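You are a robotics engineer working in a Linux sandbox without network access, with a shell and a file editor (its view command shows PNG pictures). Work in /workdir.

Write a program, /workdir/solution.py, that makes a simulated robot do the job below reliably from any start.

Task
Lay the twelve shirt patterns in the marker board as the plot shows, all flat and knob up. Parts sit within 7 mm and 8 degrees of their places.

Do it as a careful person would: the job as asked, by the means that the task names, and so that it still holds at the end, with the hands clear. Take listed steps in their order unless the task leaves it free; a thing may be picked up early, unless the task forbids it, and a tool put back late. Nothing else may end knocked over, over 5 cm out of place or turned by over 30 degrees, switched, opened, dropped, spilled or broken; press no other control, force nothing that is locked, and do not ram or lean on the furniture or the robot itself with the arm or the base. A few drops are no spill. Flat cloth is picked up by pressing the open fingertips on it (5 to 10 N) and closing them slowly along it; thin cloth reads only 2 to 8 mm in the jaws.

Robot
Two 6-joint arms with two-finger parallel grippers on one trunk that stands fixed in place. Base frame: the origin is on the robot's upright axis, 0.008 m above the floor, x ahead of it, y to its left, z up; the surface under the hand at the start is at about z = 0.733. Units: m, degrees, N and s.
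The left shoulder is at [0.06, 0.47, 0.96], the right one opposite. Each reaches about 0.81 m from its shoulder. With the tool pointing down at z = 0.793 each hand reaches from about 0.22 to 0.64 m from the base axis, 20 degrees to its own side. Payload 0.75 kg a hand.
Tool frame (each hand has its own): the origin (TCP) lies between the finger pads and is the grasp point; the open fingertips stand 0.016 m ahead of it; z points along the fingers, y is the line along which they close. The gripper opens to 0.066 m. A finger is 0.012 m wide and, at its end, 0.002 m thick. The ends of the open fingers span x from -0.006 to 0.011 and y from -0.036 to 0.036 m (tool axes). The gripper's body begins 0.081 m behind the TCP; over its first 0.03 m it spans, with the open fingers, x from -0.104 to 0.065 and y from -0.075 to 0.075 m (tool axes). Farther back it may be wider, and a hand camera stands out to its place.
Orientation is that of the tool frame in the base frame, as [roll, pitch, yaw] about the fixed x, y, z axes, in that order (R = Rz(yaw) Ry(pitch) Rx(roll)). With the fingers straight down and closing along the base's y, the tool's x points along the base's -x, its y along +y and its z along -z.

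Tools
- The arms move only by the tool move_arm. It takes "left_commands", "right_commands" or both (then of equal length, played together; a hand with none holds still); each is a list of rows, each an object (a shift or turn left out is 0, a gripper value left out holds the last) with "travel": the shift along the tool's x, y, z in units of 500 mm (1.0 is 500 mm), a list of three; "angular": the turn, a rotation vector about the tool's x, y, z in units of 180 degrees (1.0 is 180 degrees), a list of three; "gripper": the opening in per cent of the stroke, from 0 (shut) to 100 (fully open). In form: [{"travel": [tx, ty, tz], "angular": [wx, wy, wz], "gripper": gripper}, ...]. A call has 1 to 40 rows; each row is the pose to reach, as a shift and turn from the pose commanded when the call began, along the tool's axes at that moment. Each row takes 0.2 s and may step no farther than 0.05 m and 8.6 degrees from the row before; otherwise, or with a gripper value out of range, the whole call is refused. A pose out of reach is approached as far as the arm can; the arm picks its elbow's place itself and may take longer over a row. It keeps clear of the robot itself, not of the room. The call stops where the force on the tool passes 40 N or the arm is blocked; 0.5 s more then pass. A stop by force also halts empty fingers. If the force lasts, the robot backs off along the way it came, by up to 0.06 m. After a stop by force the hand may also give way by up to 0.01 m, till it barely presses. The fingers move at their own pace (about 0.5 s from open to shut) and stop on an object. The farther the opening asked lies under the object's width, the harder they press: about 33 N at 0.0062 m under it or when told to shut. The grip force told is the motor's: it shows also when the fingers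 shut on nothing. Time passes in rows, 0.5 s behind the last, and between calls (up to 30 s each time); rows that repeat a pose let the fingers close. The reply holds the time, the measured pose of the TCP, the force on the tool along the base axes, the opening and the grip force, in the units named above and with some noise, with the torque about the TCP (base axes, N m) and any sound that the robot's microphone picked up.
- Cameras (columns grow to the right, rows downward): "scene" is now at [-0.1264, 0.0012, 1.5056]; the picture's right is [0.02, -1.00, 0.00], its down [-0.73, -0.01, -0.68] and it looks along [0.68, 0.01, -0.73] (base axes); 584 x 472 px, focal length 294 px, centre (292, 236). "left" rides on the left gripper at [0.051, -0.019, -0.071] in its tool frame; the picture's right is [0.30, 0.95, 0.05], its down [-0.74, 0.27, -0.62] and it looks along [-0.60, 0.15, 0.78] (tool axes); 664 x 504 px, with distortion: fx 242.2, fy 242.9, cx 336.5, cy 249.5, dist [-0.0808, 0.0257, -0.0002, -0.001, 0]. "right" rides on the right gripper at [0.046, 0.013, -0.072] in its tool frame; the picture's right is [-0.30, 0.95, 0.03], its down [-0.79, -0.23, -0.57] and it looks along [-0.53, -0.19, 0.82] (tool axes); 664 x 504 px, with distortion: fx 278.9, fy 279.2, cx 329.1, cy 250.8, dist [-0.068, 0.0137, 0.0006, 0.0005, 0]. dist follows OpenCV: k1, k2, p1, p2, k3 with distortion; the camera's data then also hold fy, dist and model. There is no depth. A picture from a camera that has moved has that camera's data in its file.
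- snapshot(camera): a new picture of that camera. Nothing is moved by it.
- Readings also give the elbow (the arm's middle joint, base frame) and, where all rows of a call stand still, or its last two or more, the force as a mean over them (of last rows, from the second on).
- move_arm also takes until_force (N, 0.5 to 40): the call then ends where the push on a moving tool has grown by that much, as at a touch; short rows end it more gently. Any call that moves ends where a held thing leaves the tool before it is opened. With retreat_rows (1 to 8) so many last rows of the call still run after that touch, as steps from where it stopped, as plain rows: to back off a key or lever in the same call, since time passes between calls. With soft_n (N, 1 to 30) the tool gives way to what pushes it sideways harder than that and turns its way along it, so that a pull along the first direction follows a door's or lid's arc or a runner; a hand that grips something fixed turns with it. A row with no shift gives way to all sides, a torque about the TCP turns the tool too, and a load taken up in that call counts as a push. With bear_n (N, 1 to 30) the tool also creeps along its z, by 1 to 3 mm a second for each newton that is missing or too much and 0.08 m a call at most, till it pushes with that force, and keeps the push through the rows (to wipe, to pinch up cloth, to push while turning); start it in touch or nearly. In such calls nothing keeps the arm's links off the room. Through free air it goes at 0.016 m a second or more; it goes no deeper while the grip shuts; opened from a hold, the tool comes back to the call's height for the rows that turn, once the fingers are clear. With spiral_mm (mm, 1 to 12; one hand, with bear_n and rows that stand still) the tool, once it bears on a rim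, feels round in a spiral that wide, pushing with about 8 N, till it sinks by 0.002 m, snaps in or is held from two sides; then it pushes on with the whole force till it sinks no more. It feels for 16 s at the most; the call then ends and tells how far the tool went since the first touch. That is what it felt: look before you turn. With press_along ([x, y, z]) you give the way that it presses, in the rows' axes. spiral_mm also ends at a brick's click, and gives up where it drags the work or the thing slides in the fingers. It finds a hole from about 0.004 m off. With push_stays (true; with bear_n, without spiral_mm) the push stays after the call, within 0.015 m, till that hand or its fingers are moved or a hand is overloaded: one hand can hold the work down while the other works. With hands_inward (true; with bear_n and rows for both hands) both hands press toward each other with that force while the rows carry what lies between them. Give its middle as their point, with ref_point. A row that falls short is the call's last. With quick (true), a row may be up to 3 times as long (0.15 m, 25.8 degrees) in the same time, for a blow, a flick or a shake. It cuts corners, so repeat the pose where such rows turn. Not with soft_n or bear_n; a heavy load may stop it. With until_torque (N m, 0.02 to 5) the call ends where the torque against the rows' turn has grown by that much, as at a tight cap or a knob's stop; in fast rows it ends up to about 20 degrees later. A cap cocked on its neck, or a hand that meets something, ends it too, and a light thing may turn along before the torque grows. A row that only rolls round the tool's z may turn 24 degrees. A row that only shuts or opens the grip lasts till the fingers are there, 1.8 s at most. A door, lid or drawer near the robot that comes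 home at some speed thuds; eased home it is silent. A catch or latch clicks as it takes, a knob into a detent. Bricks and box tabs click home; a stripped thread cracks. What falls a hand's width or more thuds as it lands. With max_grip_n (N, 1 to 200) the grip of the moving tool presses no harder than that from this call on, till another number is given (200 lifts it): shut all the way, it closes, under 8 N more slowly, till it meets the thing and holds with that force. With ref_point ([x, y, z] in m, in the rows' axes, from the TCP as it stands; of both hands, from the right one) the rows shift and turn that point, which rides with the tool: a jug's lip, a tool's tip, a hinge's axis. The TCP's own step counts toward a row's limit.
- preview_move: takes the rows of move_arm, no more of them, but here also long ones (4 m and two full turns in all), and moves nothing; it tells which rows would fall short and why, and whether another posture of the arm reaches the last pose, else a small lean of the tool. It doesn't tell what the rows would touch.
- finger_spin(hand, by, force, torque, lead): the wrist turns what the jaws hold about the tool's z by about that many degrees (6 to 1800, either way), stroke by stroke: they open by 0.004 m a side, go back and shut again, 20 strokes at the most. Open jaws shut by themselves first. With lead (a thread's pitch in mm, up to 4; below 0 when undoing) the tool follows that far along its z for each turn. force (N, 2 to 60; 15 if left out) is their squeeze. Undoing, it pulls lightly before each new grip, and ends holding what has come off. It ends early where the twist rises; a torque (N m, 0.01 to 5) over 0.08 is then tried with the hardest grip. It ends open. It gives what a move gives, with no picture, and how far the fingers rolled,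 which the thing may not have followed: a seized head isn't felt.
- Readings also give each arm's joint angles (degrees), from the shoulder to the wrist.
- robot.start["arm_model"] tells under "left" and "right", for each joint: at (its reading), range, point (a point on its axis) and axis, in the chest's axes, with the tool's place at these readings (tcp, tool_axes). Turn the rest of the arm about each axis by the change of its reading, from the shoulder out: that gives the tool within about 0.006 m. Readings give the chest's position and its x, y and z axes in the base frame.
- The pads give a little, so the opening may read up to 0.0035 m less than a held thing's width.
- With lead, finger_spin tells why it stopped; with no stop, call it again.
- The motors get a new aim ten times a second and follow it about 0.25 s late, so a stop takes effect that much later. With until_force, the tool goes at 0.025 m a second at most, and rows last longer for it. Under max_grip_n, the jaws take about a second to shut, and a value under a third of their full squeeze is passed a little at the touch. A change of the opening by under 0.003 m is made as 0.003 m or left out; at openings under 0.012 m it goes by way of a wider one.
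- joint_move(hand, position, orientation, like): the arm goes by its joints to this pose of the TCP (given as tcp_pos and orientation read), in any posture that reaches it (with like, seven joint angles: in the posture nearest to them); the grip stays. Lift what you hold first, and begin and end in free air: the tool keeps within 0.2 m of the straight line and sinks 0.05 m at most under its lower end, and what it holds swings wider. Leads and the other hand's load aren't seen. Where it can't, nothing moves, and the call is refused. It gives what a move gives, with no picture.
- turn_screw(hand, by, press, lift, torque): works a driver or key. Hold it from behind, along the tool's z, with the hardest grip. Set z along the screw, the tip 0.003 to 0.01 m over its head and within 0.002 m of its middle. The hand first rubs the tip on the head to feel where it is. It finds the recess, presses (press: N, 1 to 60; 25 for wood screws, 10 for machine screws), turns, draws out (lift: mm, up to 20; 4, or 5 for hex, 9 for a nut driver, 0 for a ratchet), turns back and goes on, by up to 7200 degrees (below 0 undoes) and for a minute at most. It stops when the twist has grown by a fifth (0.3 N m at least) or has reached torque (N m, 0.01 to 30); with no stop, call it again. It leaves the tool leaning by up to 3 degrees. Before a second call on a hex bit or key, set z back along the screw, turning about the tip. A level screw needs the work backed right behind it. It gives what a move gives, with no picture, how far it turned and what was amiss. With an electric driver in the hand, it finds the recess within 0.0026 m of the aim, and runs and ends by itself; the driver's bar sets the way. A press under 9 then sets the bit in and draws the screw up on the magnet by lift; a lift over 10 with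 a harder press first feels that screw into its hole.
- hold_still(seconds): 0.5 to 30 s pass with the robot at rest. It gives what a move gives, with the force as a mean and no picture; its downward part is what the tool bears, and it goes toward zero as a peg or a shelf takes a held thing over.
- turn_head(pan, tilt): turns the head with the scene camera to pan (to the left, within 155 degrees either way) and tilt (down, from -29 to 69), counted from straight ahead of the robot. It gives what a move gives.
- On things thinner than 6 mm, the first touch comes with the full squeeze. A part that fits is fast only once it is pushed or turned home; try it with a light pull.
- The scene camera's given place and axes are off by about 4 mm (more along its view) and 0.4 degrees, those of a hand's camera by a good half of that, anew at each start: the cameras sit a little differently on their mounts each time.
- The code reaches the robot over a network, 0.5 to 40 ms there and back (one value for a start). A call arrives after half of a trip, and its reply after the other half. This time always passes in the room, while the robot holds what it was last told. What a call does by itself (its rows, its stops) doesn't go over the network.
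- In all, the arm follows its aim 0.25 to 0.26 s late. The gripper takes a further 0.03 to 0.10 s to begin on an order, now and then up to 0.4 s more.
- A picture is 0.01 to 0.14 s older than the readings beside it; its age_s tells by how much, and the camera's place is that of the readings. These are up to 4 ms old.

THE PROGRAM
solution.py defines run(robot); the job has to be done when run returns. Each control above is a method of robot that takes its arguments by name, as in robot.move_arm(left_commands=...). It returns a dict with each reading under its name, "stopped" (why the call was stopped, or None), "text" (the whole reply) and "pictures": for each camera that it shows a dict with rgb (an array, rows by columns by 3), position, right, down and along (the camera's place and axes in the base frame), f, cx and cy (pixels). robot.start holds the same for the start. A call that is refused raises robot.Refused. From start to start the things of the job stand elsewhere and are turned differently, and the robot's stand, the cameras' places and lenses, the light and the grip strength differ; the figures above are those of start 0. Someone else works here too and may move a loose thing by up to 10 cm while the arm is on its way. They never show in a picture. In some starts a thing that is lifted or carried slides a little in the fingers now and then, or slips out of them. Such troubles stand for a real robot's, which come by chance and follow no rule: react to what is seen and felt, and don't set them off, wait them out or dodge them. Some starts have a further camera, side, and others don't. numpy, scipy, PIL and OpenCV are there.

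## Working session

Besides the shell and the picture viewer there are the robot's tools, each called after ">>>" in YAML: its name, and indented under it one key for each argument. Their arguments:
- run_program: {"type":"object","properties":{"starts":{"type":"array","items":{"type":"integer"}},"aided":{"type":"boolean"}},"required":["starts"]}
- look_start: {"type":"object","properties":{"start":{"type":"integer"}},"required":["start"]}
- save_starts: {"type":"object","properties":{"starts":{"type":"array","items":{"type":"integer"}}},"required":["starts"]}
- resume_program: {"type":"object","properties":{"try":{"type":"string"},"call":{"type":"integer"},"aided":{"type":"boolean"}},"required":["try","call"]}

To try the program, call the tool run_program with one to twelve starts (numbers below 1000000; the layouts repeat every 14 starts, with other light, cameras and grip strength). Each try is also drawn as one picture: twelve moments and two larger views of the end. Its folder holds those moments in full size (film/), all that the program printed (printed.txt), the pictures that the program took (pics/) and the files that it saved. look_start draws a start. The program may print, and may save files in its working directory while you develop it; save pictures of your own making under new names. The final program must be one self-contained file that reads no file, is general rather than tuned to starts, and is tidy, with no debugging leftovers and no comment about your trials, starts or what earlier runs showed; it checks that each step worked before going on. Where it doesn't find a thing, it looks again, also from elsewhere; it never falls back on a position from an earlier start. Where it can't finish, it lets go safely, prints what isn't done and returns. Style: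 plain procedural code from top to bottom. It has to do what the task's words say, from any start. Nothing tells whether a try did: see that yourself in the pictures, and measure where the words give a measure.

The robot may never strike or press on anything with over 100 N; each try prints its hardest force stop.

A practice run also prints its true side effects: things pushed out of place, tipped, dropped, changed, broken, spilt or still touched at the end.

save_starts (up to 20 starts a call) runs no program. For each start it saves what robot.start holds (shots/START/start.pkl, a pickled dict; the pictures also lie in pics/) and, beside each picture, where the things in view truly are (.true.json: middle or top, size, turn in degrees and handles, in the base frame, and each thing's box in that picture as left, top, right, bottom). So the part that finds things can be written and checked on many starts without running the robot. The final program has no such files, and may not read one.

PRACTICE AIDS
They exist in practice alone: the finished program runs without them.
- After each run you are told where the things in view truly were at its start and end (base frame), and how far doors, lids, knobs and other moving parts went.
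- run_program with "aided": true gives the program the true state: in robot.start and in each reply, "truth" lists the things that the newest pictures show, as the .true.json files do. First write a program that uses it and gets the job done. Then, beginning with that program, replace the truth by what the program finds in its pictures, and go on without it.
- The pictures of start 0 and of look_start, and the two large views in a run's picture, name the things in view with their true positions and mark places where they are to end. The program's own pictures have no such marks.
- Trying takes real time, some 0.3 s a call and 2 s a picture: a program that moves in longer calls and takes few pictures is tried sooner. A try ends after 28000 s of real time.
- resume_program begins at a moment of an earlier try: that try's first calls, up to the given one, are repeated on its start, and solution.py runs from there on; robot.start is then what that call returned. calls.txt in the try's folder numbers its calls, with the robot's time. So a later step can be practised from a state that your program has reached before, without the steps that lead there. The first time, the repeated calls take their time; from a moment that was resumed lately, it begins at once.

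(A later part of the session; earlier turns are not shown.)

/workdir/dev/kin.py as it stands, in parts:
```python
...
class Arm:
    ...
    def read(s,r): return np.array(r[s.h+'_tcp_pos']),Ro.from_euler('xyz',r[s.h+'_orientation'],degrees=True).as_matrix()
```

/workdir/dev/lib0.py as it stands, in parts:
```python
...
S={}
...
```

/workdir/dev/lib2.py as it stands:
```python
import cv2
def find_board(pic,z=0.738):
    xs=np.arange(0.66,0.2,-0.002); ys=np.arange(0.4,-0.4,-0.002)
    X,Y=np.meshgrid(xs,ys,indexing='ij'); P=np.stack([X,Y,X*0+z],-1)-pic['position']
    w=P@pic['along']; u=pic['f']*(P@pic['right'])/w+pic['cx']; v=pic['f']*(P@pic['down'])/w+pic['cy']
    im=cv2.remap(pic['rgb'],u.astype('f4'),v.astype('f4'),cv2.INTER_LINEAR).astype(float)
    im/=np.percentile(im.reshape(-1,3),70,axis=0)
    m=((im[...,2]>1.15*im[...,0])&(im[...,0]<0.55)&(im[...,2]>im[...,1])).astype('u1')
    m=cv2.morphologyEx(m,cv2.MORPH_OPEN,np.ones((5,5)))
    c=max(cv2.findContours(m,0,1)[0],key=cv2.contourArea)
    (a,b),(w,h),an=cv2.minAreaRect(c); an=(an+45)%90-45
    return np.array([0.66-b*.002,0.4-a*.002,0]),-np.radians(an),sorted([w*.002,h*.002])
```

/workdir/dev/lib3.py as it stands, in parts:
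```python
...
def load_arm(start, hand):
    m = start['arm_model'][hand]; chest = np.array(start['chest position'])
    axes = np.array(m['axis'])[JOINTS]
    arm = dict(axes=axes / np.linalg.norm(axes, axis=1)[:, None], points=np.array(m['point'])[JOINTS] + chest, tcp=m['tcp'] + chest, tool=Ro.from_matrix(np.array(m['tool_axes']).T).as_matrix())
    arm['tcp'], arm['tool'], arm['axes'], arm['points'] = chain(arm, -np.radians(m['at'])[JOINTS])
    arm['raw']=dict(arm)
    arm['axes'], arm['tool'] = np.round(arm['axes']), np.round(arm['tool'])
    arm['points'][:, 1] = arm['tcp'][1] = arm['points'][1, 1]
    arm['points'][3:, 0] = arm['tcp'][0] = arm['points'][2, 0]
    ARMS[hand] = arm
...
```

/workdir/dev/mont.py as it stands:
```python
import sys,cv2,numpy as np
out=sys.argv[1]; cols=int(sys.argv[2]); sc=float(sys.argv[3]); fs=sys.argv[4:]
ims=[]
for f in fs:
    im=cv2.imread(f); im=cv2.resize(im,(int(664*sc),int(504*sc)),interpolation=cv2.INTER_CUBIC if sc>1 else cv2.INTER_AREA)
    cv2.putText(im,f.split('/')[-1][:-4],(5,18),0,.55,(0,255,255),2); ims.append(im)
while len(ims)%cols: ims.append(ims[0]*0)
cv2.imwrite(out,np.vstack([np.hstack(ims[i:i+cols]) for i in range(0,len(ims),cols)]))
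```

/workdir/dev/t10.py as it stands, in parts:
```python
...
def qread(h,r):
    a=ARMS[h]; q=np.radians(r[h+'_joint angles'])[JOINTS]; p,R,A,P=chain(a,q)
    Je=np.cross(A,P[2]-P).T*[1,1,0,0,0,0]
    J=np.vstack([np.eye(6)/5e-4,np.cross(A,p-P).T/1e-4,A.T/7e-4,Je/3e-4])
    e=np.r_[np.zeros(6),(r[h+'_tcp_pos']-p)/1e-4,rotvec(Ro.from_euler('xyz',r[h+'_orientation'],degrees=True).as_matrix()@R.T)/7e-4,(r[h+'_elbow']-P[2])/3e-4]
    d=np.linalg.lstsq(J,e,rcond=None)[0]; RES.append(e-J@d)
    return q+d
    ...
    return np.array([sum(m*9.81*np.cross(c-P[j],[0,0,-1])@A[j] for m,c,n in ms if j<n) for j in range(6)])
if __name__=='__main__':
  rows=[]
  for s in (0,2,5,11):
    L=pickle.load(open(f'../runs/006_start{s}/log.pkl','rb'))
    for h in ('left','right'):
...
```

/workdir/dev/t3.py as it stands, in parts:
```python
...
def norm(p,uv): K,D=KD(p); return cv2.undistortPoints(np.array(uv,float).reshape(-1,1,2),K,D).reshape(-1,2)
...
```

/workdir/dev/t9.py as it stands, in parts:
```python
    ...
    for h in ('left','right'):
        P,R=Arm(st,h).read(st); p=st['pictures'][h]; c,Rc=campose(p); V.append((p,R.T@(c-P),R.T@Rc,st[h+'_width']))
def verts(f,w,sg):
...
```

View /workdir/dev/a.png

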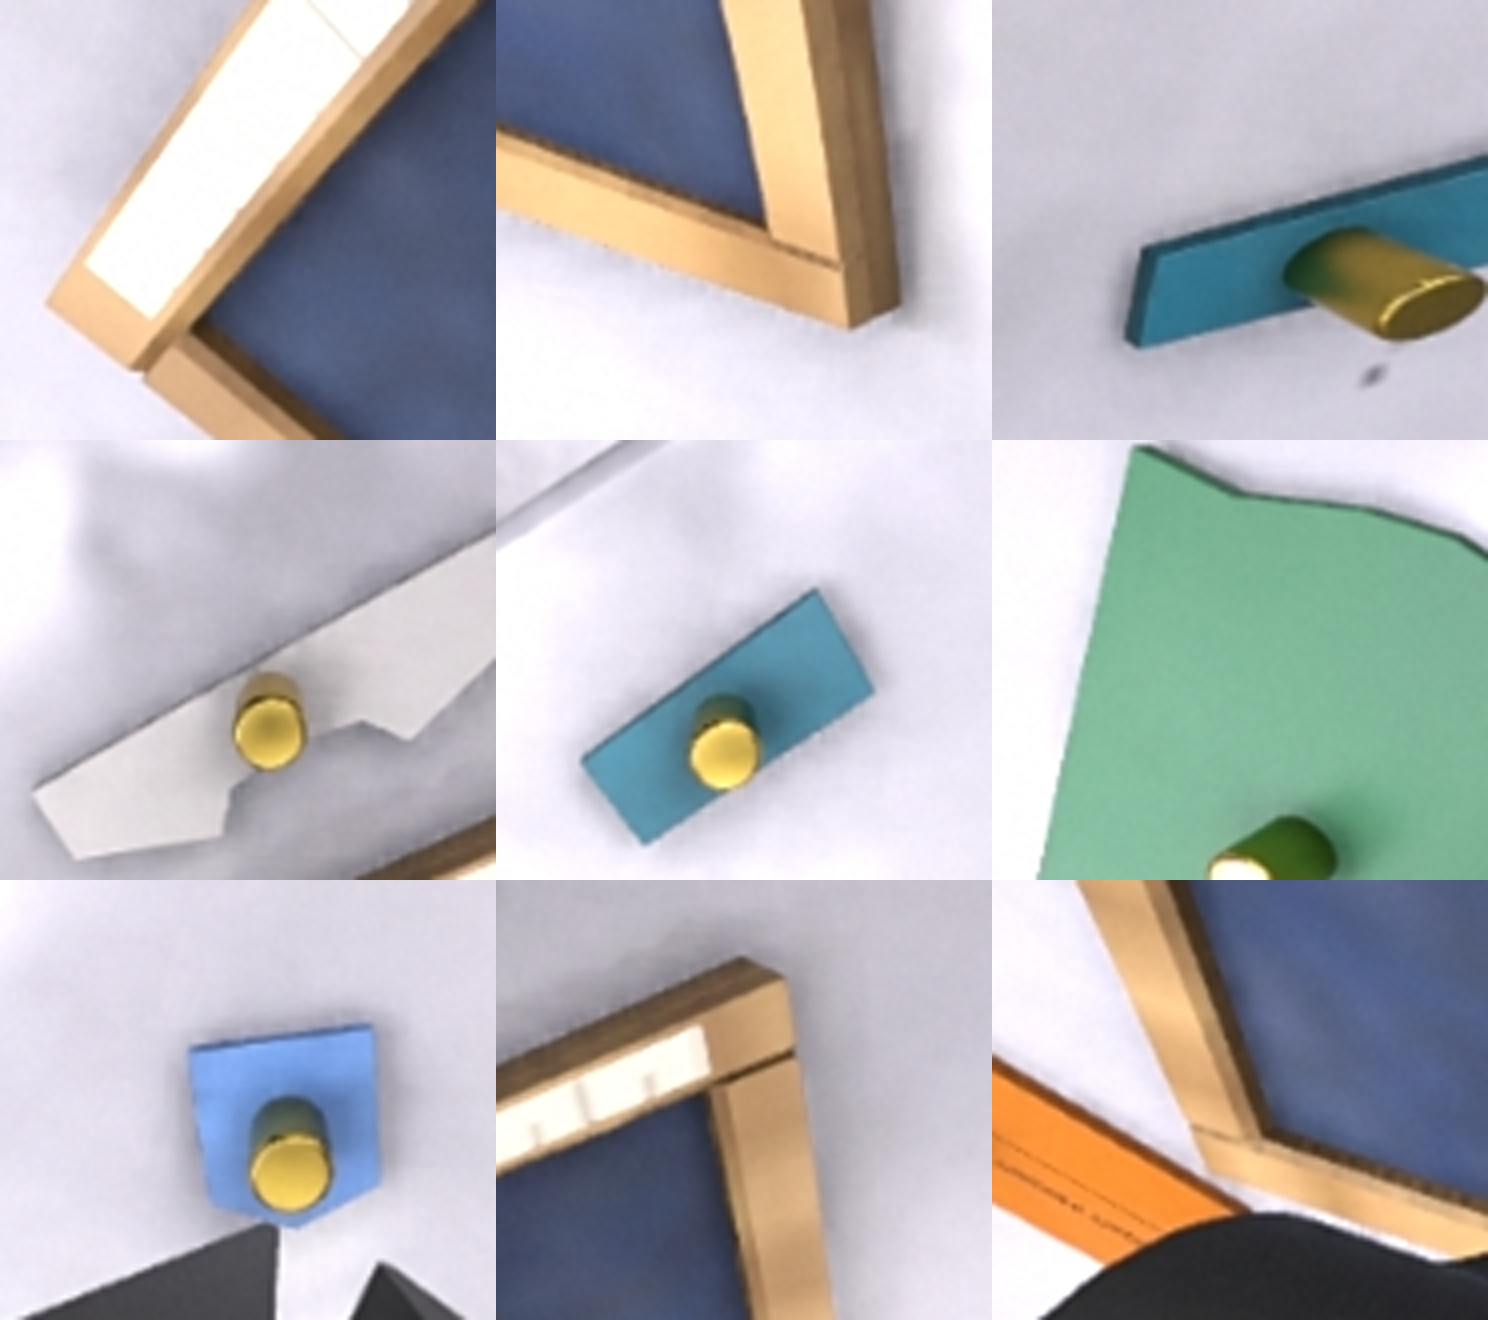

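```bash
mkdir -p /workdir/src && cd /workdir/src && cat > a_head.py <<'E'
"""Lays the twelve shirt patterns in the marker board as the plot shows.

The arms' readings are too coarse for gaps of 2 mm. So one Kalman filter holds the errors of the arms
and cameras together with the poses of the board and the patterns, and every picture corrects it by
the outlines that it shows. Lengths are in m and angles in radians; a pose is a 4 x 4 matrix.
"""
import cv2
import numpy as np
from scipy import ndimage
from scipy.spatial.transform import Rotation

MM = 0.001
DEG = np.pi / 180
SIDES = {'left': 1, 'right': -1}


def mirrored(half, flip):
    """A symmetric outline from one half of it."""
    other = [(x * flip[0], y * flip[1]) for x, y in half[::-1]]
    return half + [corner for corner in other if corner not in half]


# The parts at nominal size: each plate's outline, counter-clockwise, and the place of its knob, in mm.
FRONT = [(0, 0), (132, 0), (135, 10), (141, 17), (150, 19), (144, 50.5), (122, 49), (112, 53), (108, 63),
         (58, 61), (6, 63), (0, 38.5)]
DRAWINGS = {
    'back': (mirrored([(150, 48), (126, 48), (115, 52), (110, 60), (58, 58), (6, 60), (0, 28)], (1, -1)), (72, 0)),
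    'left front': (FRONT, (70, 30)),
    'right front': ([(x, -y) for x, y in FRONT[::-1]], (70, -30)),
    'sleeve': (mirrored([(122, 0), (120, 8), (113, 19), (101, 32), (96, 44), (0, 28)], (1, -1)), (60, 0)),
    'yoke': (mirrored([(46, 0), (46, 15), (19, 24), (13, 17.5), (0, 15)], (-1, 1)), (0, 7.5)),
    'collar': (mirrored([(37, 0), (44, 17), (21, 15)], (-1, 1)), (-18, 7.5)),
    'collar stand': (mirrored([(46, 0), (46, 8), (43.5, 12), (38, 14)], (-1, 1)), (20, 7)),
    'cuff': (mirrored([(25, 0), (25, 20)], (-1, 1)), (0, 10)),
    'pocket': (mirrored([(0, 0), (13.5, 6), (13.5, 30)], (-1, 1)), (0, 16)),
}
KIND = {kind + number: kind for kind in DRAWINGS
        for number in ((' 1', ' 2') if kind in ('sleeve', 'cuff', 'pocket') else ('',))}
OUTLINE = {name: np.subtract(*DRAWINGS[kind]) * MM for name, kind in KIND.items()}
PLATE, KNOB_TOP, KNOB_RADIUS = 4 * MM, 20 * MM, 5.5 * MM

# The board: half of its floor, and the heights above the table of floor, inner wall and frame.
SQUARE = np.array([(-1, -1), (1, -1), (1, 1), (-1, 1)])
BOARD_HALF = np.array([138.5, 126.5]) * MM
FLOOR, WALL_TOP, FRAME_TOP, FRAME_WIDTH = 8 * MM, 11 * MM, 14 * MM, 15 * MM

# Cross-sections of a finger in the tool frame: z, x from and to, y from and to (outward of the opening).
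FINGER = np.array([(15.15, -1.7, 8.2, -0.3, 1.3), (-10, -10.3, 12.5, 2, 12.1), (-22, -15, 16, 0, 19),
                   (-32, -17, 17, 0, 33), (-45, -19, 19, 0, 38), (-75, -22, 24, 0, 38)]) * MM

E
cat > b_geom.py <<'E'

# ---------------------------------------------------------------- geometry and kinematics

ARM = {'left': {}, 'right': {}}
JOINTS = [0, 1, 3, 4, 5, 6]


def frame(shift=(0, 0, 0), turn=(0, 0, 0)):
    """The pose, or stack of poses, with that origin and rotation vector."""
    shift, turn = np.broadcast_arrays(np.asarray(shift, float), np.asarray(turn, float))
    pose = np.tile(np.eye(4), shift.shape[:-1] + (1, 1))
    pose[..., :3, :3] = Rotation.from_rotvec(turn.reshape(-1, 3).copy()).as_matrix().reshape(turn.shape + (3,))
    pose[..., :3, 3] = shift
    return pose


def turned(yaw, shift=(0, 0, 0)):
    return frame(shift, np.multiply.outer(yaw, [0, 0, 1]))


def raised(pose, height):
    return frame((0, 0, height)) @ pose


def yaw_of(pose):
    return np.arctan2(pose[..., 1, 0] - pose[..., 0, 1], pose[..., 0, 0] + pose[..., 1, 1])


def turn_of(pose):
    return Rotation.from_matrix(pose[:3, :3]).as_rotvec()


def wrapped(angle):
    return (angle + np.pi) % (2 * np.pi) - np.pi


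def length(vectors):
    return np.linalg.norm(vectors, axis=-1)


def apply(pose, points):
    return points @ np.swapaxes(pose[..., :3, :3], -1, -2) + pose[..., None, :3, 3]


def at_height(points, z):
    return np.concatenate([points, np.full(points.shape[:-1] + (1,), z)], -1)


def grid(xs, ys):
    return np.stack(np.meshgrid(xs, ys), -1)


def along(corners, spacing):
    """Points spread over the sides of a closed outline, and the direction of the side at each."""
    sides = np.roll(corners, -1, 0) - corners
    counts = np.ceil(length(sides) / spacing).astype(int)
    side = np.repeat(np.arange(len(corners)), counts)
    share = np.concatenate([(np.arange(count) + 0.5) / count for count in counts])
    return corners[side] + share[:, None] * sides[side], sides[side] / length(sides[side])[:, None]


def joint_frames(arm, angles):
    """How each link has moved from where it is with all joints at zero."""
    frames = [np.eye(4)]
    for axis, point, angle in zip(arm['axes'], arm['points'], np.moveaxis(angles, -1, 0)):
        joint = frame(point, np.multiply.outer(angle, axis))
        joint[..., :3, 3] -= joint[..., :3, :3] @ point
        frames.append(frames[-1] @ joint)
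    return frames[1:]


def forward(hand, angles):
    return joint_frames(ARM[hand], angles)[-1] @ ARM[hand]['tool']


def inverse(hand, pose):
    """Joint angles for a tool pose, elbow up. Beyond reach the arm comes out straight."""
    arm = ARM[hand]
    shoulder, elbow, wrist = arm['points'][[1, 2, 4]]
    upper, fore = length(elbow - shoulder), length(wrist - elbow)
    crank = np.arctan2(*(elbow - shoulder)[[0, 2]])
    hand_frame = pose @ np.linalg.inv(arm['tool'])
    x, y, z = np.moveaxis(apply(hand_frame, wrist[None])[..., 0, :] - shoulder, -1, 0)
    bend = np.arccos(np.clip((x * x + y * y + z * z - upper ** 2 - fore ** 2) / (2 * upper * fore), -1, 1))
    heading = np.arctan2(y, x)
    slope = np.arctan2(np.hypot(x, y), z) - np.arctan2(fore * np.sin(bend), upper + fore * np.cos(bend))
    rest = frame(turn=np.multiply.outer(-slope - bend, [0, 1, 0])) @ turned(-heading) @ hand_frame
    angles = [heading, slope - crank, bend + crank, np.arctan2(rest[..., 1, 2], rest[..., 0, 2]),
              np.arccos(np.clip(rest[..., 2, 2], -1, 1)), np.arctan2(rest[..., 2, 1], -rest[..., 2, 0])]
    return np.stack(angles, -1) * arm['axes'].sum(1)


def gravity_torque(hand, angles):
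    """What the weight of upper arm, forearm and gripper puts on each joint, in N m."""
    arm = ARM[hand]
    links = np.array(joint_frames(arm, angles))
    points = apply(links, arm['points'][:, None])[:, 0]
    axes = np.einsum('jab,jb->ja', links[:, :3, :3], arm['axes'])
    gripper = (links[-1] @ arm['tool'] @ [-0.01, 0, -0.11, 1])[:3]
    torque = np.zeros(6)
    for mass, centre, count in (0.8, points[1:3].mean(0), 2), (0.7, points[[2, 4]].mean(0), 4), (0.9, gripper, 6):
        torque[:count] += np.sum(np.cross(centre - points, [0, 0, -9.81 * mass]) * axes, 1)[:count]
    return torque


def read_pose(reply, hand):
    turn = Rotation.from_euler('xyz', reply[hand + '_orientation'], degrees=True).as_rotvec()
    return frame(reply[hand + '_tcp_pos'], turn)


def picture_pose(picture):
    axes = np.transpose([picture['right'], picture['down'], picture['along']])
    return frame(picture['position'], turn_of(axes))


def note_readings(reply):
    for hand, arm in ARM.items():
        arm['angles'] = inverse(hand, read_pose(reply, hand))
        arm['width'] = reply[hand + '_width']


def load_arms(start):
    """Takes the arm models back to zero angles, where each arm lies in a plane with its axes along the base's."""
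    for hand, arm in ARM.items():
        model, chest = start['arm_model'][hand], np.array(start['chest position'])
        axes = np.array(model['axis'])[JOINTS]
        arm.update(axes=axes / length(axes)[:, None], points=np.array(model['point'])[JOINTS] + chest)
        links = np.array(joint_frames(arm, -np.radians(model['at'])[JOINTS]))
        points = apply(links, arm['points'][:, None])[:, 0]
        tool = links[-1] @ frame(model['tcp'] + chest, turn_of(np.transpose(model['tool_axes'])))
        tool[:3, :3] = np.round(tool[:3, :3])
        points[:, 1] = tool[1, 3] = points[1, 1]
        points[3:, 0] = tool[0, 3] = points[2, 0]
        arm.update(axes=np.round(np.einsum('jab,jb->ja', links[:, :3, :3], arm['axes'])), points=points, tool=tool,
                   mount=np.linalg.inv(read_pose(start, hand)) @ picture_pose(start['pictures'][hand]),
                   last_look=np.zeros(6), extra_lag=np.zeros((2, 6)), command=None)
    note_readings(start)

E
cat > c_est.py <<'E'

# ---------------------------------------------------------------- the estimate

# Its blocks, with their first uncertainty. A joint's reading is off by an offset, by a share of its angle
# and by bending under load; "stray" is what these leave unexplained near the present posture.
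FIRST_DOUBT = {'table': [0.02], 'size': [0.05], 'edge bias': [0.3, 0.7],
               'scene camera': [0.005, 0.005, 0.01] + [0.6 * DEG] * 3}
for side in SIDES:
    FIRST_DOUBT[side + ' offset'] = np.array([1, 1, 1.5, 3, 3, 3]) * DEG
    FIRST_DOUBT[side + ' gain'] = [0.008] * 6
    FIRST_DOUBT[side + ' flex'] = np.array([0, 0.1, 0.15, 0.4, 0.4, 0]) * DEG
    FIRST_DOUBT[side + ' stray'] = [0.7 * MM] * 3 + [0.2 * DEG] * 3
    FIRST_DOUBT[side + ' camera'] = [0.002, 0.002, 0.004] + [0.2 * DEG] * 3
for body in ['board', *KIND]:
    FIRST_DOUBT[body] = [0.01, 0.01, 0, 0, 0, 3 * DEG]
ENDS = np.cumsum([len(sigma) for sigma in FIRST_DOUBT.values()])
BLOCK = {name: slice(end - len(sigma), end) for (name, sigma), end in zip(FIRST_DOUBT.items(), ENDS)}
MEAN = np.zeros(ENDS[-1])
COVARIANCE = np.diag(np.concatenate(list(FIRST_DOUBT.values())) ** 2)
FOUND = set()   # the patterns whose whereabouts are known
HELD = {}       # pattern: (hand, its pose in the tool frame when it was gripped)


def doubt(shift, yaw, height=0, tilt=0):
    """The uncertainty of a body's pose, from mm and degrees."""
    return np.array([shift * MM, shift * MM, height * MM, tilt * DEG, tilt * DEG, yaw * DEG])


def loosen(name, sigma, keep=1.0):
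    """Makes a block less certain, and keeps only that share of what was known of it."""
    block = BLOCK[name]
    MEAN[block] *= keep
    COVARIANCE[block, :] *= keep
    COVARIANCE[:, block] *= keep
    COVARIANCE[block, block] += np.diag(np.square(sigma))


def restart(name, mean, sigma):
    loosen(name, sigma, keep=0)
    MEAN[BLOCK[name]] = mean


def size(state=MEAN):
    return 1 + state[..., BLOCK['size'].start]


def table(state=MEAN):
    return 0.733 + state[..., BLOCK['table'].start]


def block_frame(name, state):
    values = state[..., BLOCK[name]]
    return frame(values[..., :3], values[..., 3:] * [1, 1, 0]) @ turned(values[..., 5])


def joint_error(hand, angles, state=MEAN):
    return (state[..., BLOCK[hand + ' offset']] + state[..., BLOCK[hand + ' gain']] * angles
            + state[..., BLOCK[hand + ' flex']] * gravity_torque(hand, angles))


def tool_pose(hand, state=MEAN):
    """Where the tool truly is."""
    angles = ARM[hand]['angles']
    return forward(hand, angles + joint_error(hand, angles, state)) @ block_frame(hand + ' stray', state)


def body_pose(name, state=MEAN):
    """A pattern's origin lies under its knob, the board's on the table; x is the plot's right, y its top."""
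    if name in ARM:
        return tool_pose(name, state)
    pose = block_frame(name, state)
    if name in HELD:
        hand, grip = HELD[name]
        return tool_pose(hand, state) @ grip @ pose
    pose[..., 2, 3] = table(state) + size(state) * pose[..., 2, 3]
    return pose


def set_pose(name, pose, sigma):
    yaw = yaw_of(pose)
    restart(name, [*pose[:2, 3], (pose[2, 3] - table()) / size(), *turn_of(pose @ turned(-yaw))[:2], yaw], sigma)


def camera_pose(shot, state=MEAN):
    camera = shot['camera']
    given = tool_pose(camera, state) @ ARM[camera]['mount'] if camera in ARM else picture_pose(shot)
    return given @ block_frame(camera + ' camera', state)


def body_to_camera(shot, name, state=MEAN):
    """Takes points of a body's nominal drawing to the camera's frame."""
    view = np.linalg.inv(camera_pose(shot, state)) @ body_pose(name, state)
    if name not in ARM:
        view[..., :3, :3] *= np.asarray(size(state))[..., None, None]
    return view

E
cat > d_fit.py <<'E'

# ---------------------------------------------------------------- fitting outlines to pictures

def project(shot, points):
    """The pixels of points in the camera's frame."""
    k1, k2, p1, p2 = shot.get('dist', np.zeros(4))[:4]
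    x, y = np.moveaxis(points[..., :2] / np.maximum(points[..., 2:], MM), -1, 0)
    r2 = np.minimum(x * x + y * y, 4)
    radial = 1 + k1 * r2 + k2 * r2 * r2
    u = shot['f'] * (x * radial + 2 * p1 * x * y + p2 * (r2 + 2 * x * x))
    v = shot.get('fy', shot['f']) * (y * radial + 2 * p2 * x * y + p1 * (r2 + 2 * y * y))
    return np.stack([u + shot['cx'] - 0.5, v + shot['cy'] - 0.5], -1).clip(-9000, 9000)


def sample(image, pixels):
    """The image's values at a table of pixels; zero outside of it."""
    return cv2.remap(image, pixels.astype(np.float32), None, cv2.INTER_LINEAR)


def finger_sections(hand, sign):
    half = ARM[hand]['width'] / 2
    return np.array([[(x, sign * (half + y), z) for x, y in ((x0, y0), (x1, y0), (x1, y1), (x0, y1))]
                     for z, x0, x1, y0, y1 in FINGER])


def knob_points():
    ring = KNOB_RADIUS * np.array([(np.cos(a), np.sin(a)) for a in np.arange(12) * 30 * DEG])
    return np.vstack([at_height(ring, PLATE), at_height(ring, KNOB_TOP)])


def blot(mask, pixels, margin, hull=True):
    polygon = pixels.reshape(-1, 2).round().astype(np.int32)
    polygon = cv2.convexHull(polygon) if hull else polygon
    cv2.fillPoly(mask, [polygon], 0)
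    cv2.polylines(mask, [polygon], True, 0, 2 * margin)


def take_picture(robot, camera):
    """A picture; "open" marks what the fingers don't hide."""
    shot = dict(robot.snapshot(camera=camera)['pictures'][camera], camera=camera)
    shot['rgb'] = np.asarray(shot['rgb'], np.float32)
    shot['open'] = np.pad(np.ones(np.subtract(shot['rgb'].shape[:2], 10), np.float32), 5)
    if camera in ARM:
        arm = ARM[camera]
        arm['angles'] = inverse(camera, picture_pose(shot) @ np.linalg.inv(arm['mount']))
        keep = np.exp(-0.01 - length(arm['angles'] - arm['last_look']) / 0.7)
        loosen(camera + ' stray', np.sqrt(1 - keep ** 2) * np.array(FIRST_DOUBT[camera + ' stray']), keep)
        arm['last_look'] = arm['angles']
        for sign in 1, -1:
            pixels = project(shot, apply(body_to_camera(shot, camera), finger_sections(camera, sign)))
            for index in range(len(FINGER) - 1):
                blot(shot['open'], pixels[index:index + 2], 6)
    return shot


def clear_view(shot, name):
    """Marks where no finger, knob or carried pattern is in front of that body."""
    mask = shot['open'].copy()
    to_camera = np.linalg.inv(camera_pose(shot))
    for other in (FOUND | {name}) & set(KIND):
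        view = to_camera @ body_pose(other)
        if view[2, 3] > 0.04:
            blot(mask, project(shot, apply(view, size() * knob_points())), 3)
            if other in HELD and other != name:
                rim = along(OUTLINE[other], 4 * MM)[0]
                for z in 0, PLATE:
                    blot(mask, project(shot, apply(view, size() * at_height(rim, z))), 2, hull=False)
    return mask


def visible_rims(shot, name, view):
    """A body's outlines as seen from the camera, with the body to their left. Each is a tuple: points, their
    directions, the height of the side face that shows beside them, points of the face within, colour weights."""
    eye = np.linalg.inv(view)[:3, 3]
    if name in ARM:
        rims = []
        for sign in 1, -1:
            corners = finger_sections(name, sign)[:2].reshape(-1, 3)
            pixels = project(shot, apply(view, corners)).astype(np.float32)
            points, ways = along(corners[cv2.convexHull(pixels, clockwise=True, returnPoints=False)[:, 0]], MM)
            tip = points[:, 2] > FINGER[1, 0] + MM
            rims.append((points[tip], ways[tip], np.zeros(tip.sum()), (points + corners[4:].mean(0)) / 2, (1, 1, 1)))
        return rims
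    if name == 'board':
        outer, middle = SQUARE * (BOARD_HALF + FRAME_WIDTH), SQUARE * (BOARD_HALF + 0.6 * FRAME_WIDTH)
        faces = [(SQUARE * BOARD_HALF, WALL_TOP, 0, 0.7 * SQUARE * BOARD_HALF, (1.5, 0, 0)),
                 (outer, FRAME_TOP, FRAME_TOP, middle, (1, 1, 1))]
    else:
        faces = [(OUTLINE[name], PLATE, PLATE, 0.7 * OUTLINE[name], (1, 1, 1))]
    rims = []
    for corners, z, side, within, weights in faces:
        points, ways = along(at_height(corners, z), np.ptp(corners, axis=0).sum() / 70)
        to_eye = eye - points
        facing = np.sum(to_eye * np.cross(ways, [0, 0, 1]), 1)
        good = (to_eye[:, 2] > 0.25 * length(to_eye)) & ((side > 0) | (facing < 0.6 * to_eye[:, 2]))
        rims.append((points[good], ways[good], side * (facing[good] > 0),
                     along(at_height(within, z), 2 * MM)[0], weights))
    return rims


def find_edges(shot, pixels, normals, reach, colour, weights):
    """Looks along each normal for the place where that colour ends: how far off it is, or nan."""
    steps = np.arange(-np.ceil(reach) - 6, np.ceil(reach) + 3.1, 0.5)
    profiles = sample(shot['rgb'], pixels[:, None] + steps[:, None] * normals[:, None]) * np.float32(weights)
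    slope = 2 * length(ndimage.gaussian_filter1d(profiles, 1.3, axis=1, order=1))
    colour = colour * weights
    brighter = (profiles - colour) @ colour / (length(colour) + 1)
    tint = np.maximum(np.sum((profiles - colour) ** 2, -1) - brighter ** 2, 0)
    unlike = (brighter / (0.2 * length(colour) + 30)) ** 2 + tint / 35 ** 2
    likeness = np.exp(-np.roll(unlike, 5, 1) - 0.3 * np.roll(unlike, 9, 1).clip(0, 4))
    before, after = np.roll(slope, 1, 1), np.roll(slope, -1, 1)
    peak = (slope >= before) & (slope > after) & (slope > 4) & (np.abs(steps) <= reach)
    score = peak * likeness * slope / (slope + 15) * np.exp(-0.5 * (steps / reach) ** 2)
    best = np.arange(len(pixels)), score.argmax(1)
    fraction = 0.25 * (before - after)[best] / ((before + after - 2 * slope)[best] - 1e-6)
    return np.where(score[best] > 0.05, steps[best[1]] + fraction, np.nan)


def measure(shot, name, state, mask, reach):
    """How far the picture's edges lie outside a body's expected outline, in pixels, and how the outline moves
    with the state. Without a reach, looks as far as the estimate is uncertain."""
    views = body_to_camera(shot, name, state + np.vstack([0 * state, 1e-6 * np.eye(len(state))]))
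    view, change = views[0], (views[1:, :3] - views[0, :3]).reshape(-1, 12) / 1e-6
    offsets, jacobians, reaches = [np.zeros(0)], [np.zeros((0, len(state)))], [0]
    for points, ways, sides, within, weights in visible_rims(shot, name, view):
        everything = project(shot, apply(view, np.vstack([points, within])))
        clear, clear_within = np.split(sample(mask, everything[None])[0] > 0.99, [len(points)])
        if clear.sum() < 5 or clear_within.sum() < 3:
            continue
        colour = np.median(sample(shot['rgb'], everything[None, len(points):])[0][clear_within], 0)
        points, ways, sides = points[clear], ways[clear], sides[clear]
        seen = apply(view, points)
        pixels = project(shot, seen)
        flow = (project(shot, seen[:, None] + 1e-5 * np.eye(3)) - pixels[:, None]) / 1e-5
        normals = np.einsum('na,nab->nb', ways @ view[:3, :3].T, flow)[:, ::-1] * [-1, 1]
        normals /= length(normals)[:, None]
        pull = np.einsum('nab,nb->na', flow, normals)
        jacobian = (pull[:, :, None] * at_height(points, 1)[:, None]).reshape(-1, 12) @ change.T
        side_width = np.abs(pull @ view[:3, 2]) * sides
        jacobian[:, BLOCK['edge bias']] = np.transpose([np.ones(len(points)), np.minimum(side_width, 1)])
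        spread = np.sqrt(np.sum(jacobian @ COVARIANCE * jacobian, 1)).mean()
        reaches.append(reach or np.clip(3 * spread + 2, 4, 50))
        offsets.append(find_edges(shot, pixels, normals, reaches[-1], colour, weights))
        jacobians.append(jacobian)
        TRACE.append((name, points, pixels, normals, offsets[-1], side_width, pull @ view[:3, :3], ways))  # DEV
    return np.concatenate(offsets), np.vstack(jacobians), max(reaches)


def fit(shot, name, needed=0.6):
    """Corrects the estimate by a body's outline if that share of it lies on edges, near where it was expected.
    Returns the share (0 if it doesn't fit), or None if the body is out of view."""
    mask = np.ones_like(shot['open']) if name in ARM else clear_view(shot, name)
    restart('edge bias', 0, FIRST_DOUBT['edge bias'])
    step, reach, fine_rounds = np.zeros_like(MEAN), None, 0
    while fine_rounds < 2:
        TRACE.clear()  # DEV
        offsets, jacobian, reach = measure(shot, name, MEAN + step, mask, reach)
        hit = np.isfinite(offsets)
        if len(offsets) < 30:
            return None
        active = np.flatnonzero(np.abs(jacobian).max(0) > 1e-4)
        jacobian, prior = jacobian[hit][:, active], COVARIANCE[np.ix_(active, active)]
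        misses = offsets[hit]
        wanted = misses + jacobian @ step[active]
        for width in reach * np.array([0.6, 0.4, 0.25, 0.2]):
            weights = 30 / max(len(misses), 30) / (0.6 * width) ** 2 / (1 + (misses / width) ** 2) ** 2
            information = jacobian.T * weights @ jacobian
            damping = np.linalg.inv(np.eye(len(active)) + information @ prior)
            force = damping @ (jacobian.T * weights @ wanted)
            step = COVARIANCE[:, active] @ force
            misses = wanted - jacobian @ step[active]
        fine_rounds += reach <= 4
        reach = max(3, 0.6 * reach)
    share = np.sum(np.abs(misses) < 1.3) / len(offsets)
    FITS.append((name, share, force @ prior @ force, len(offsets), list(TRACE), step[BLOCK['edge bias']]))  # DEV
    if share < needed or force @ prior @ force > 40:
        return 0
    MEAN[:] += step
    COVARIANCE[:] -= COVARIANCE[:, active] @ damping @ information @ COVARIANCE[active]
    COVARIANCE[:] = (COVARIANCE + COVARIANCE.T) / 2
    return share
TRACE, FITS = [], []  # DEV

E
cd /workdir/dev && cat > core.py <<'E'
import glob,os,pickle,sys,time
os.environ['OPENBLAS_NUM_THREADS']='1'
for f in sorted(glob.glob('/workdir/src/[a-y]_*.py')): exec(compile(open(f).read(),f,'exec'))
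np.set_printoptions(precision=2,suppress=True,linewidth=200,sign=' ')
COV0=COVARIANCE.copy()
def fresh(start):
    MEAN[:]=0; COVARIANCE[:]=COV0; FOUND.clear(); HELD.clear(); load_arms(start)
class Fake:
    def __init__(s,l): s.l=l
    def snapshot(s,camera): return s.l
def shot_of(l):
    note_readings(l['last']); return take_picture(Fake(l),l['cam'])
def overlay(shot,fits,sc=2):
    im=shot['rgb'][...,::-1]*(0.6+0.4*shot['open'][...,None])+np.array([0,0,60])*(1-shot['open'][...,None])
    im=cv2.resize(im.clip(0,255).astype('u1'),None,fx=sc,fy=sc,interpolation=cv2.INTER_CUBIC)
    last={f[0]:f for f in fits}
    for name,share,chi,n,tr,b in last.values():
        for _,pts,px,nr,off,*_ in tr:
            for p,o in zip(px,off): cv2.circle(im,tuple((((p+.5)*sc-.5)*16).astype(int)),16,(0,0,255) if not abs(o)<1.3 else (0,160,0),-1,16,4)
        if tr: cv2.putText(im,'%.2f/%.0f'%(share,chi),tuple((tr[0][2].mean(0)*sc).astype(int)),0,.45,(255,0,255),1,16)
    return im
E
cat > u1.py <<'E'
from core import *
exec(open('lib2.py').read())
def names(T,scene):
    out={}
    for t in T:
        n=t['name'].replace(' pattern','')
        if 'pattern' not in t['name']: continue
        if n=='front':
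            n='left front' if 'left front' not in out else 'right front'
        if n in ('sleeve','cuff','pocket'): n+=' 1' if n+' 1' not in out else ' 2'
        out[n]=t
    return out
def true_pose(n,t,s):
    o=OUTLINE[n]; c=(o.min(0)+o.max(0))/2*s
    return turned(t['yaw']*DEG,[*t['centre'][:2],t['foot_top_z'][0]])@frame([*-c,0])
if __name__=='__main__':
  ALL=[]
  for s in map(int,sys.argv[1:]):
    L=pickle.load(open(f'../runs/006_start{s}/log.pkl','rb')); fresh(L[0]); S=[l for l in L if 'cam' in l]
    TT=names(L[0]['truth'],None); sc=TT['back']['size'][0]/.15
    shot=shot_of(S[0]); B,a,wh=find_board(S[0]['pictures']['scene'])
    set_pose('board',turned(a-np.pi/2,[*B[:2],table()]),doubt(10,3))
    print(s,'scene',fit(shot,'board',.3),size(),sc,table(),TT['back']['foot_top_z'])
    os.makedirs(f'ov{s}',exist_ok=True); t0=time.time()
    for h in SIDES:
        for l in [l for l in S if l['cam']==h][:1]:
            FITS.clear(); shot=shot_of(l); print('fingers',fit(shot,h,.4),MEAN[BLOCK[h+' camera']]*1e3)
        for i,l in enumerate(S):
            if l['cam']==h and 'board' in l['tag']:
                FITS.clear(); shot=shot_of(l); fit(shot,'board',.4); print('%.2f/%.0f'%FITS[-1][1:3] if FITS else '-',end=' ')
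                cv2.imwrite(f'ov{s}/{i:03d}.png',overlay(shot,FITS)); ALL+=[(s,i,f) for f in FITS]
        print('\n',MEAN[BLOCK[h+' offset']]/DEG,size(),table())
    for n,t in TT.items():
        p=true_pose(n,t,sc); p[2,3]=table(); set_pose(n,p,doubt(4,3)); FOUND.add(n)
    for i,l in enumerate(S):
        if 'survey' in l['tag'] or 'piece' in l['tag']:
            FITS.clear(); shot=shot_of(l); fit(shot,'board',.4)
            for n in TT: fit(shot,n)
            cv2.imwrite(f'ov{s}/{i:03d}.png',overlay(shot,FITS)); ALL+=[(s,i,f) for f in FITS]
    for n,t in TT.items():
        p=true_pose(n,t,sc); e=body_pose(n); q=[f[1] for s_,i,f in ALL if f[0]==n and s_==s]
        print('%-13s'%n,(e-p)[:3,3]*1e3,'%.1f'%(wrapped(yaw_of(e)-yaw_of(p))/DEG),len(q),np.percentile(q,[0,20,50]))
    print(size(),sc,table(),'t',time.time()-t0)
    for h in SIDES: print(MEAN[BLOCK[h+' offset']]/DEG,MEAN[BLOCK[h+' gain']]*100,MEAN[BLOCK[h+' flex']]/DEG)
  pickle.dump(ALL,open('allfits.pkl','wb'))
E
python3 u1.py 0
```

```text
Traceback (most recent call last):
  File "/workdir/dev/u1.py", line 19, in <module>
    L=pickle.load(open(f'../runs/006_start{s}/log.pkl','rb')); fresh(L[0]); S=[l for l in L if 'cam' in l]
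                                                               ~~~~~^^^^^^
  File "/workdir/dev/core.py", line 7, in fresh
    MEAN[:]=0; COVARIANCE[:]=COV0; FOUND.clear(); HELD.clear(); load_arms(start)
                                                                ~~~~~~~~~^^^^^^^
  File "/workdir/src/b_geom.py", line 135, in load_arms
    mount=np.linalg.inv(read_pose(start, hand)) @ picture_pose(start['pictures'][hand]),
                                                               ~~~~~^^^^^^^^^^^^
KeyError: 'pictures'
```

```bash
cd /workdir/dev && sed -i "s/fresh(L\[0\]); S=/fresh(pickle.load(open(f'..\/shots\/{s}\/start.pkl','rb'))); S=/" u1.py && python3 u1.py 0
```

```text
0 scene 0.8556338028169014 0.9469392324560578 0.94 0.7261644021270862 [0.733, 0.751]
fingers 0.8615384615384616 [-2.54  1.02  4.56  1.37 -0.65 -1.51]
0.72/1 0.79/1 0.74/0 0.74/3 0.77/0 0.77/1 0.86/5 0.76/1 0.66/3 0.69/3 0.54/1 0.51/2 0.55/1 0.55/1 0.56/1 0.56/15 
 [ 0.05  0.5  -0.21 -0.05 -0.18 -1.16] 0.9419126194959382 0.7308896842580853
fingers 0.9153846153846154 [-1.42  1.82  0.8   1.02 -1.16  2.36]
0.68/3 0.67/4 0.65/10 0.62/1 0.57/15 0.61/9 0.52/10 0.45/25 0.81/31 0.64/6 0.61/13 0.81/32 0.68/5 
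 [-0.65 -0.27  0.62  3.33  0.49 -4.66] 0.9347367973785797 0.7257595005509809
back          [-2.15 -0.02 -0.23] -0.4 11 [ 0.82  0.97  1.  ]
left front    [-1.32  2.18  0.77] -0.5 5 [ 0.57  0.58  0.61]
right front   [-2.72  0.09  0.77] 0.4 8 [ 0.71  0.89  0.98]
sleeve 1      [-1.92  0.36  0.77] 0.2 11 [ 0.79  0.97  1.  ]
sleeve 2      [-1.13  0.81 -0.23] -0.0 7 [ 0.36  0.96  1.  ]
yoke          [-1.99  1.43  0.77] -0.3 5 [ 0.95  0.97  0.97]
collar        [-2.07  2.17  0.77] -0.1 9 [ 0.51  0.77  0.95]
collar stand  [-2.06  1.58  0.77] 0.1 9 [ 0.42  0.84  0.95]
cuff 1        [-2.75 -0.99  0.77] -0.2 10 [ 0.84  0.85  0.93]
cuff 2        [-1.02  0.55  0.77] 0.3 8 [ 0.93  0.97  1.  ]
pocket 1      [-1.47 -0.34  0.77] 0.1 9 [ 0.72  0.85  0.96]
pocket 2      [-0.91 -0.09  0.77] -0.0 8 [ 0.8   0.88  0.98]
0.9400968974166793 0.94 0.7327657807431872 t 5.714284181594849
[ 0.11 -0.1  -0.19 -0.05 -0.1  -1.17] [-0.1   0.25  0.26 -0.03  0.29 -0.  ] [ 0.    0.04  0.02 -0.03  0.21  0.  ]
[-1.01 -0.28  1.79  3.68  0.14 -4.98] [ 0.38  0.4  -0.58  0.68 -0.36 -0.01] [ 0.   -0.09 -0.17  0.12  0.08  0.  ]
```

```bash
cd /workdir/dev && python3 mont.py a.png 2 1.2 ov0/005.png ov0/015.png ov0/016.png ov0/022.png ov0/039.png ov0/053.png
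```

```text
(no output)
```

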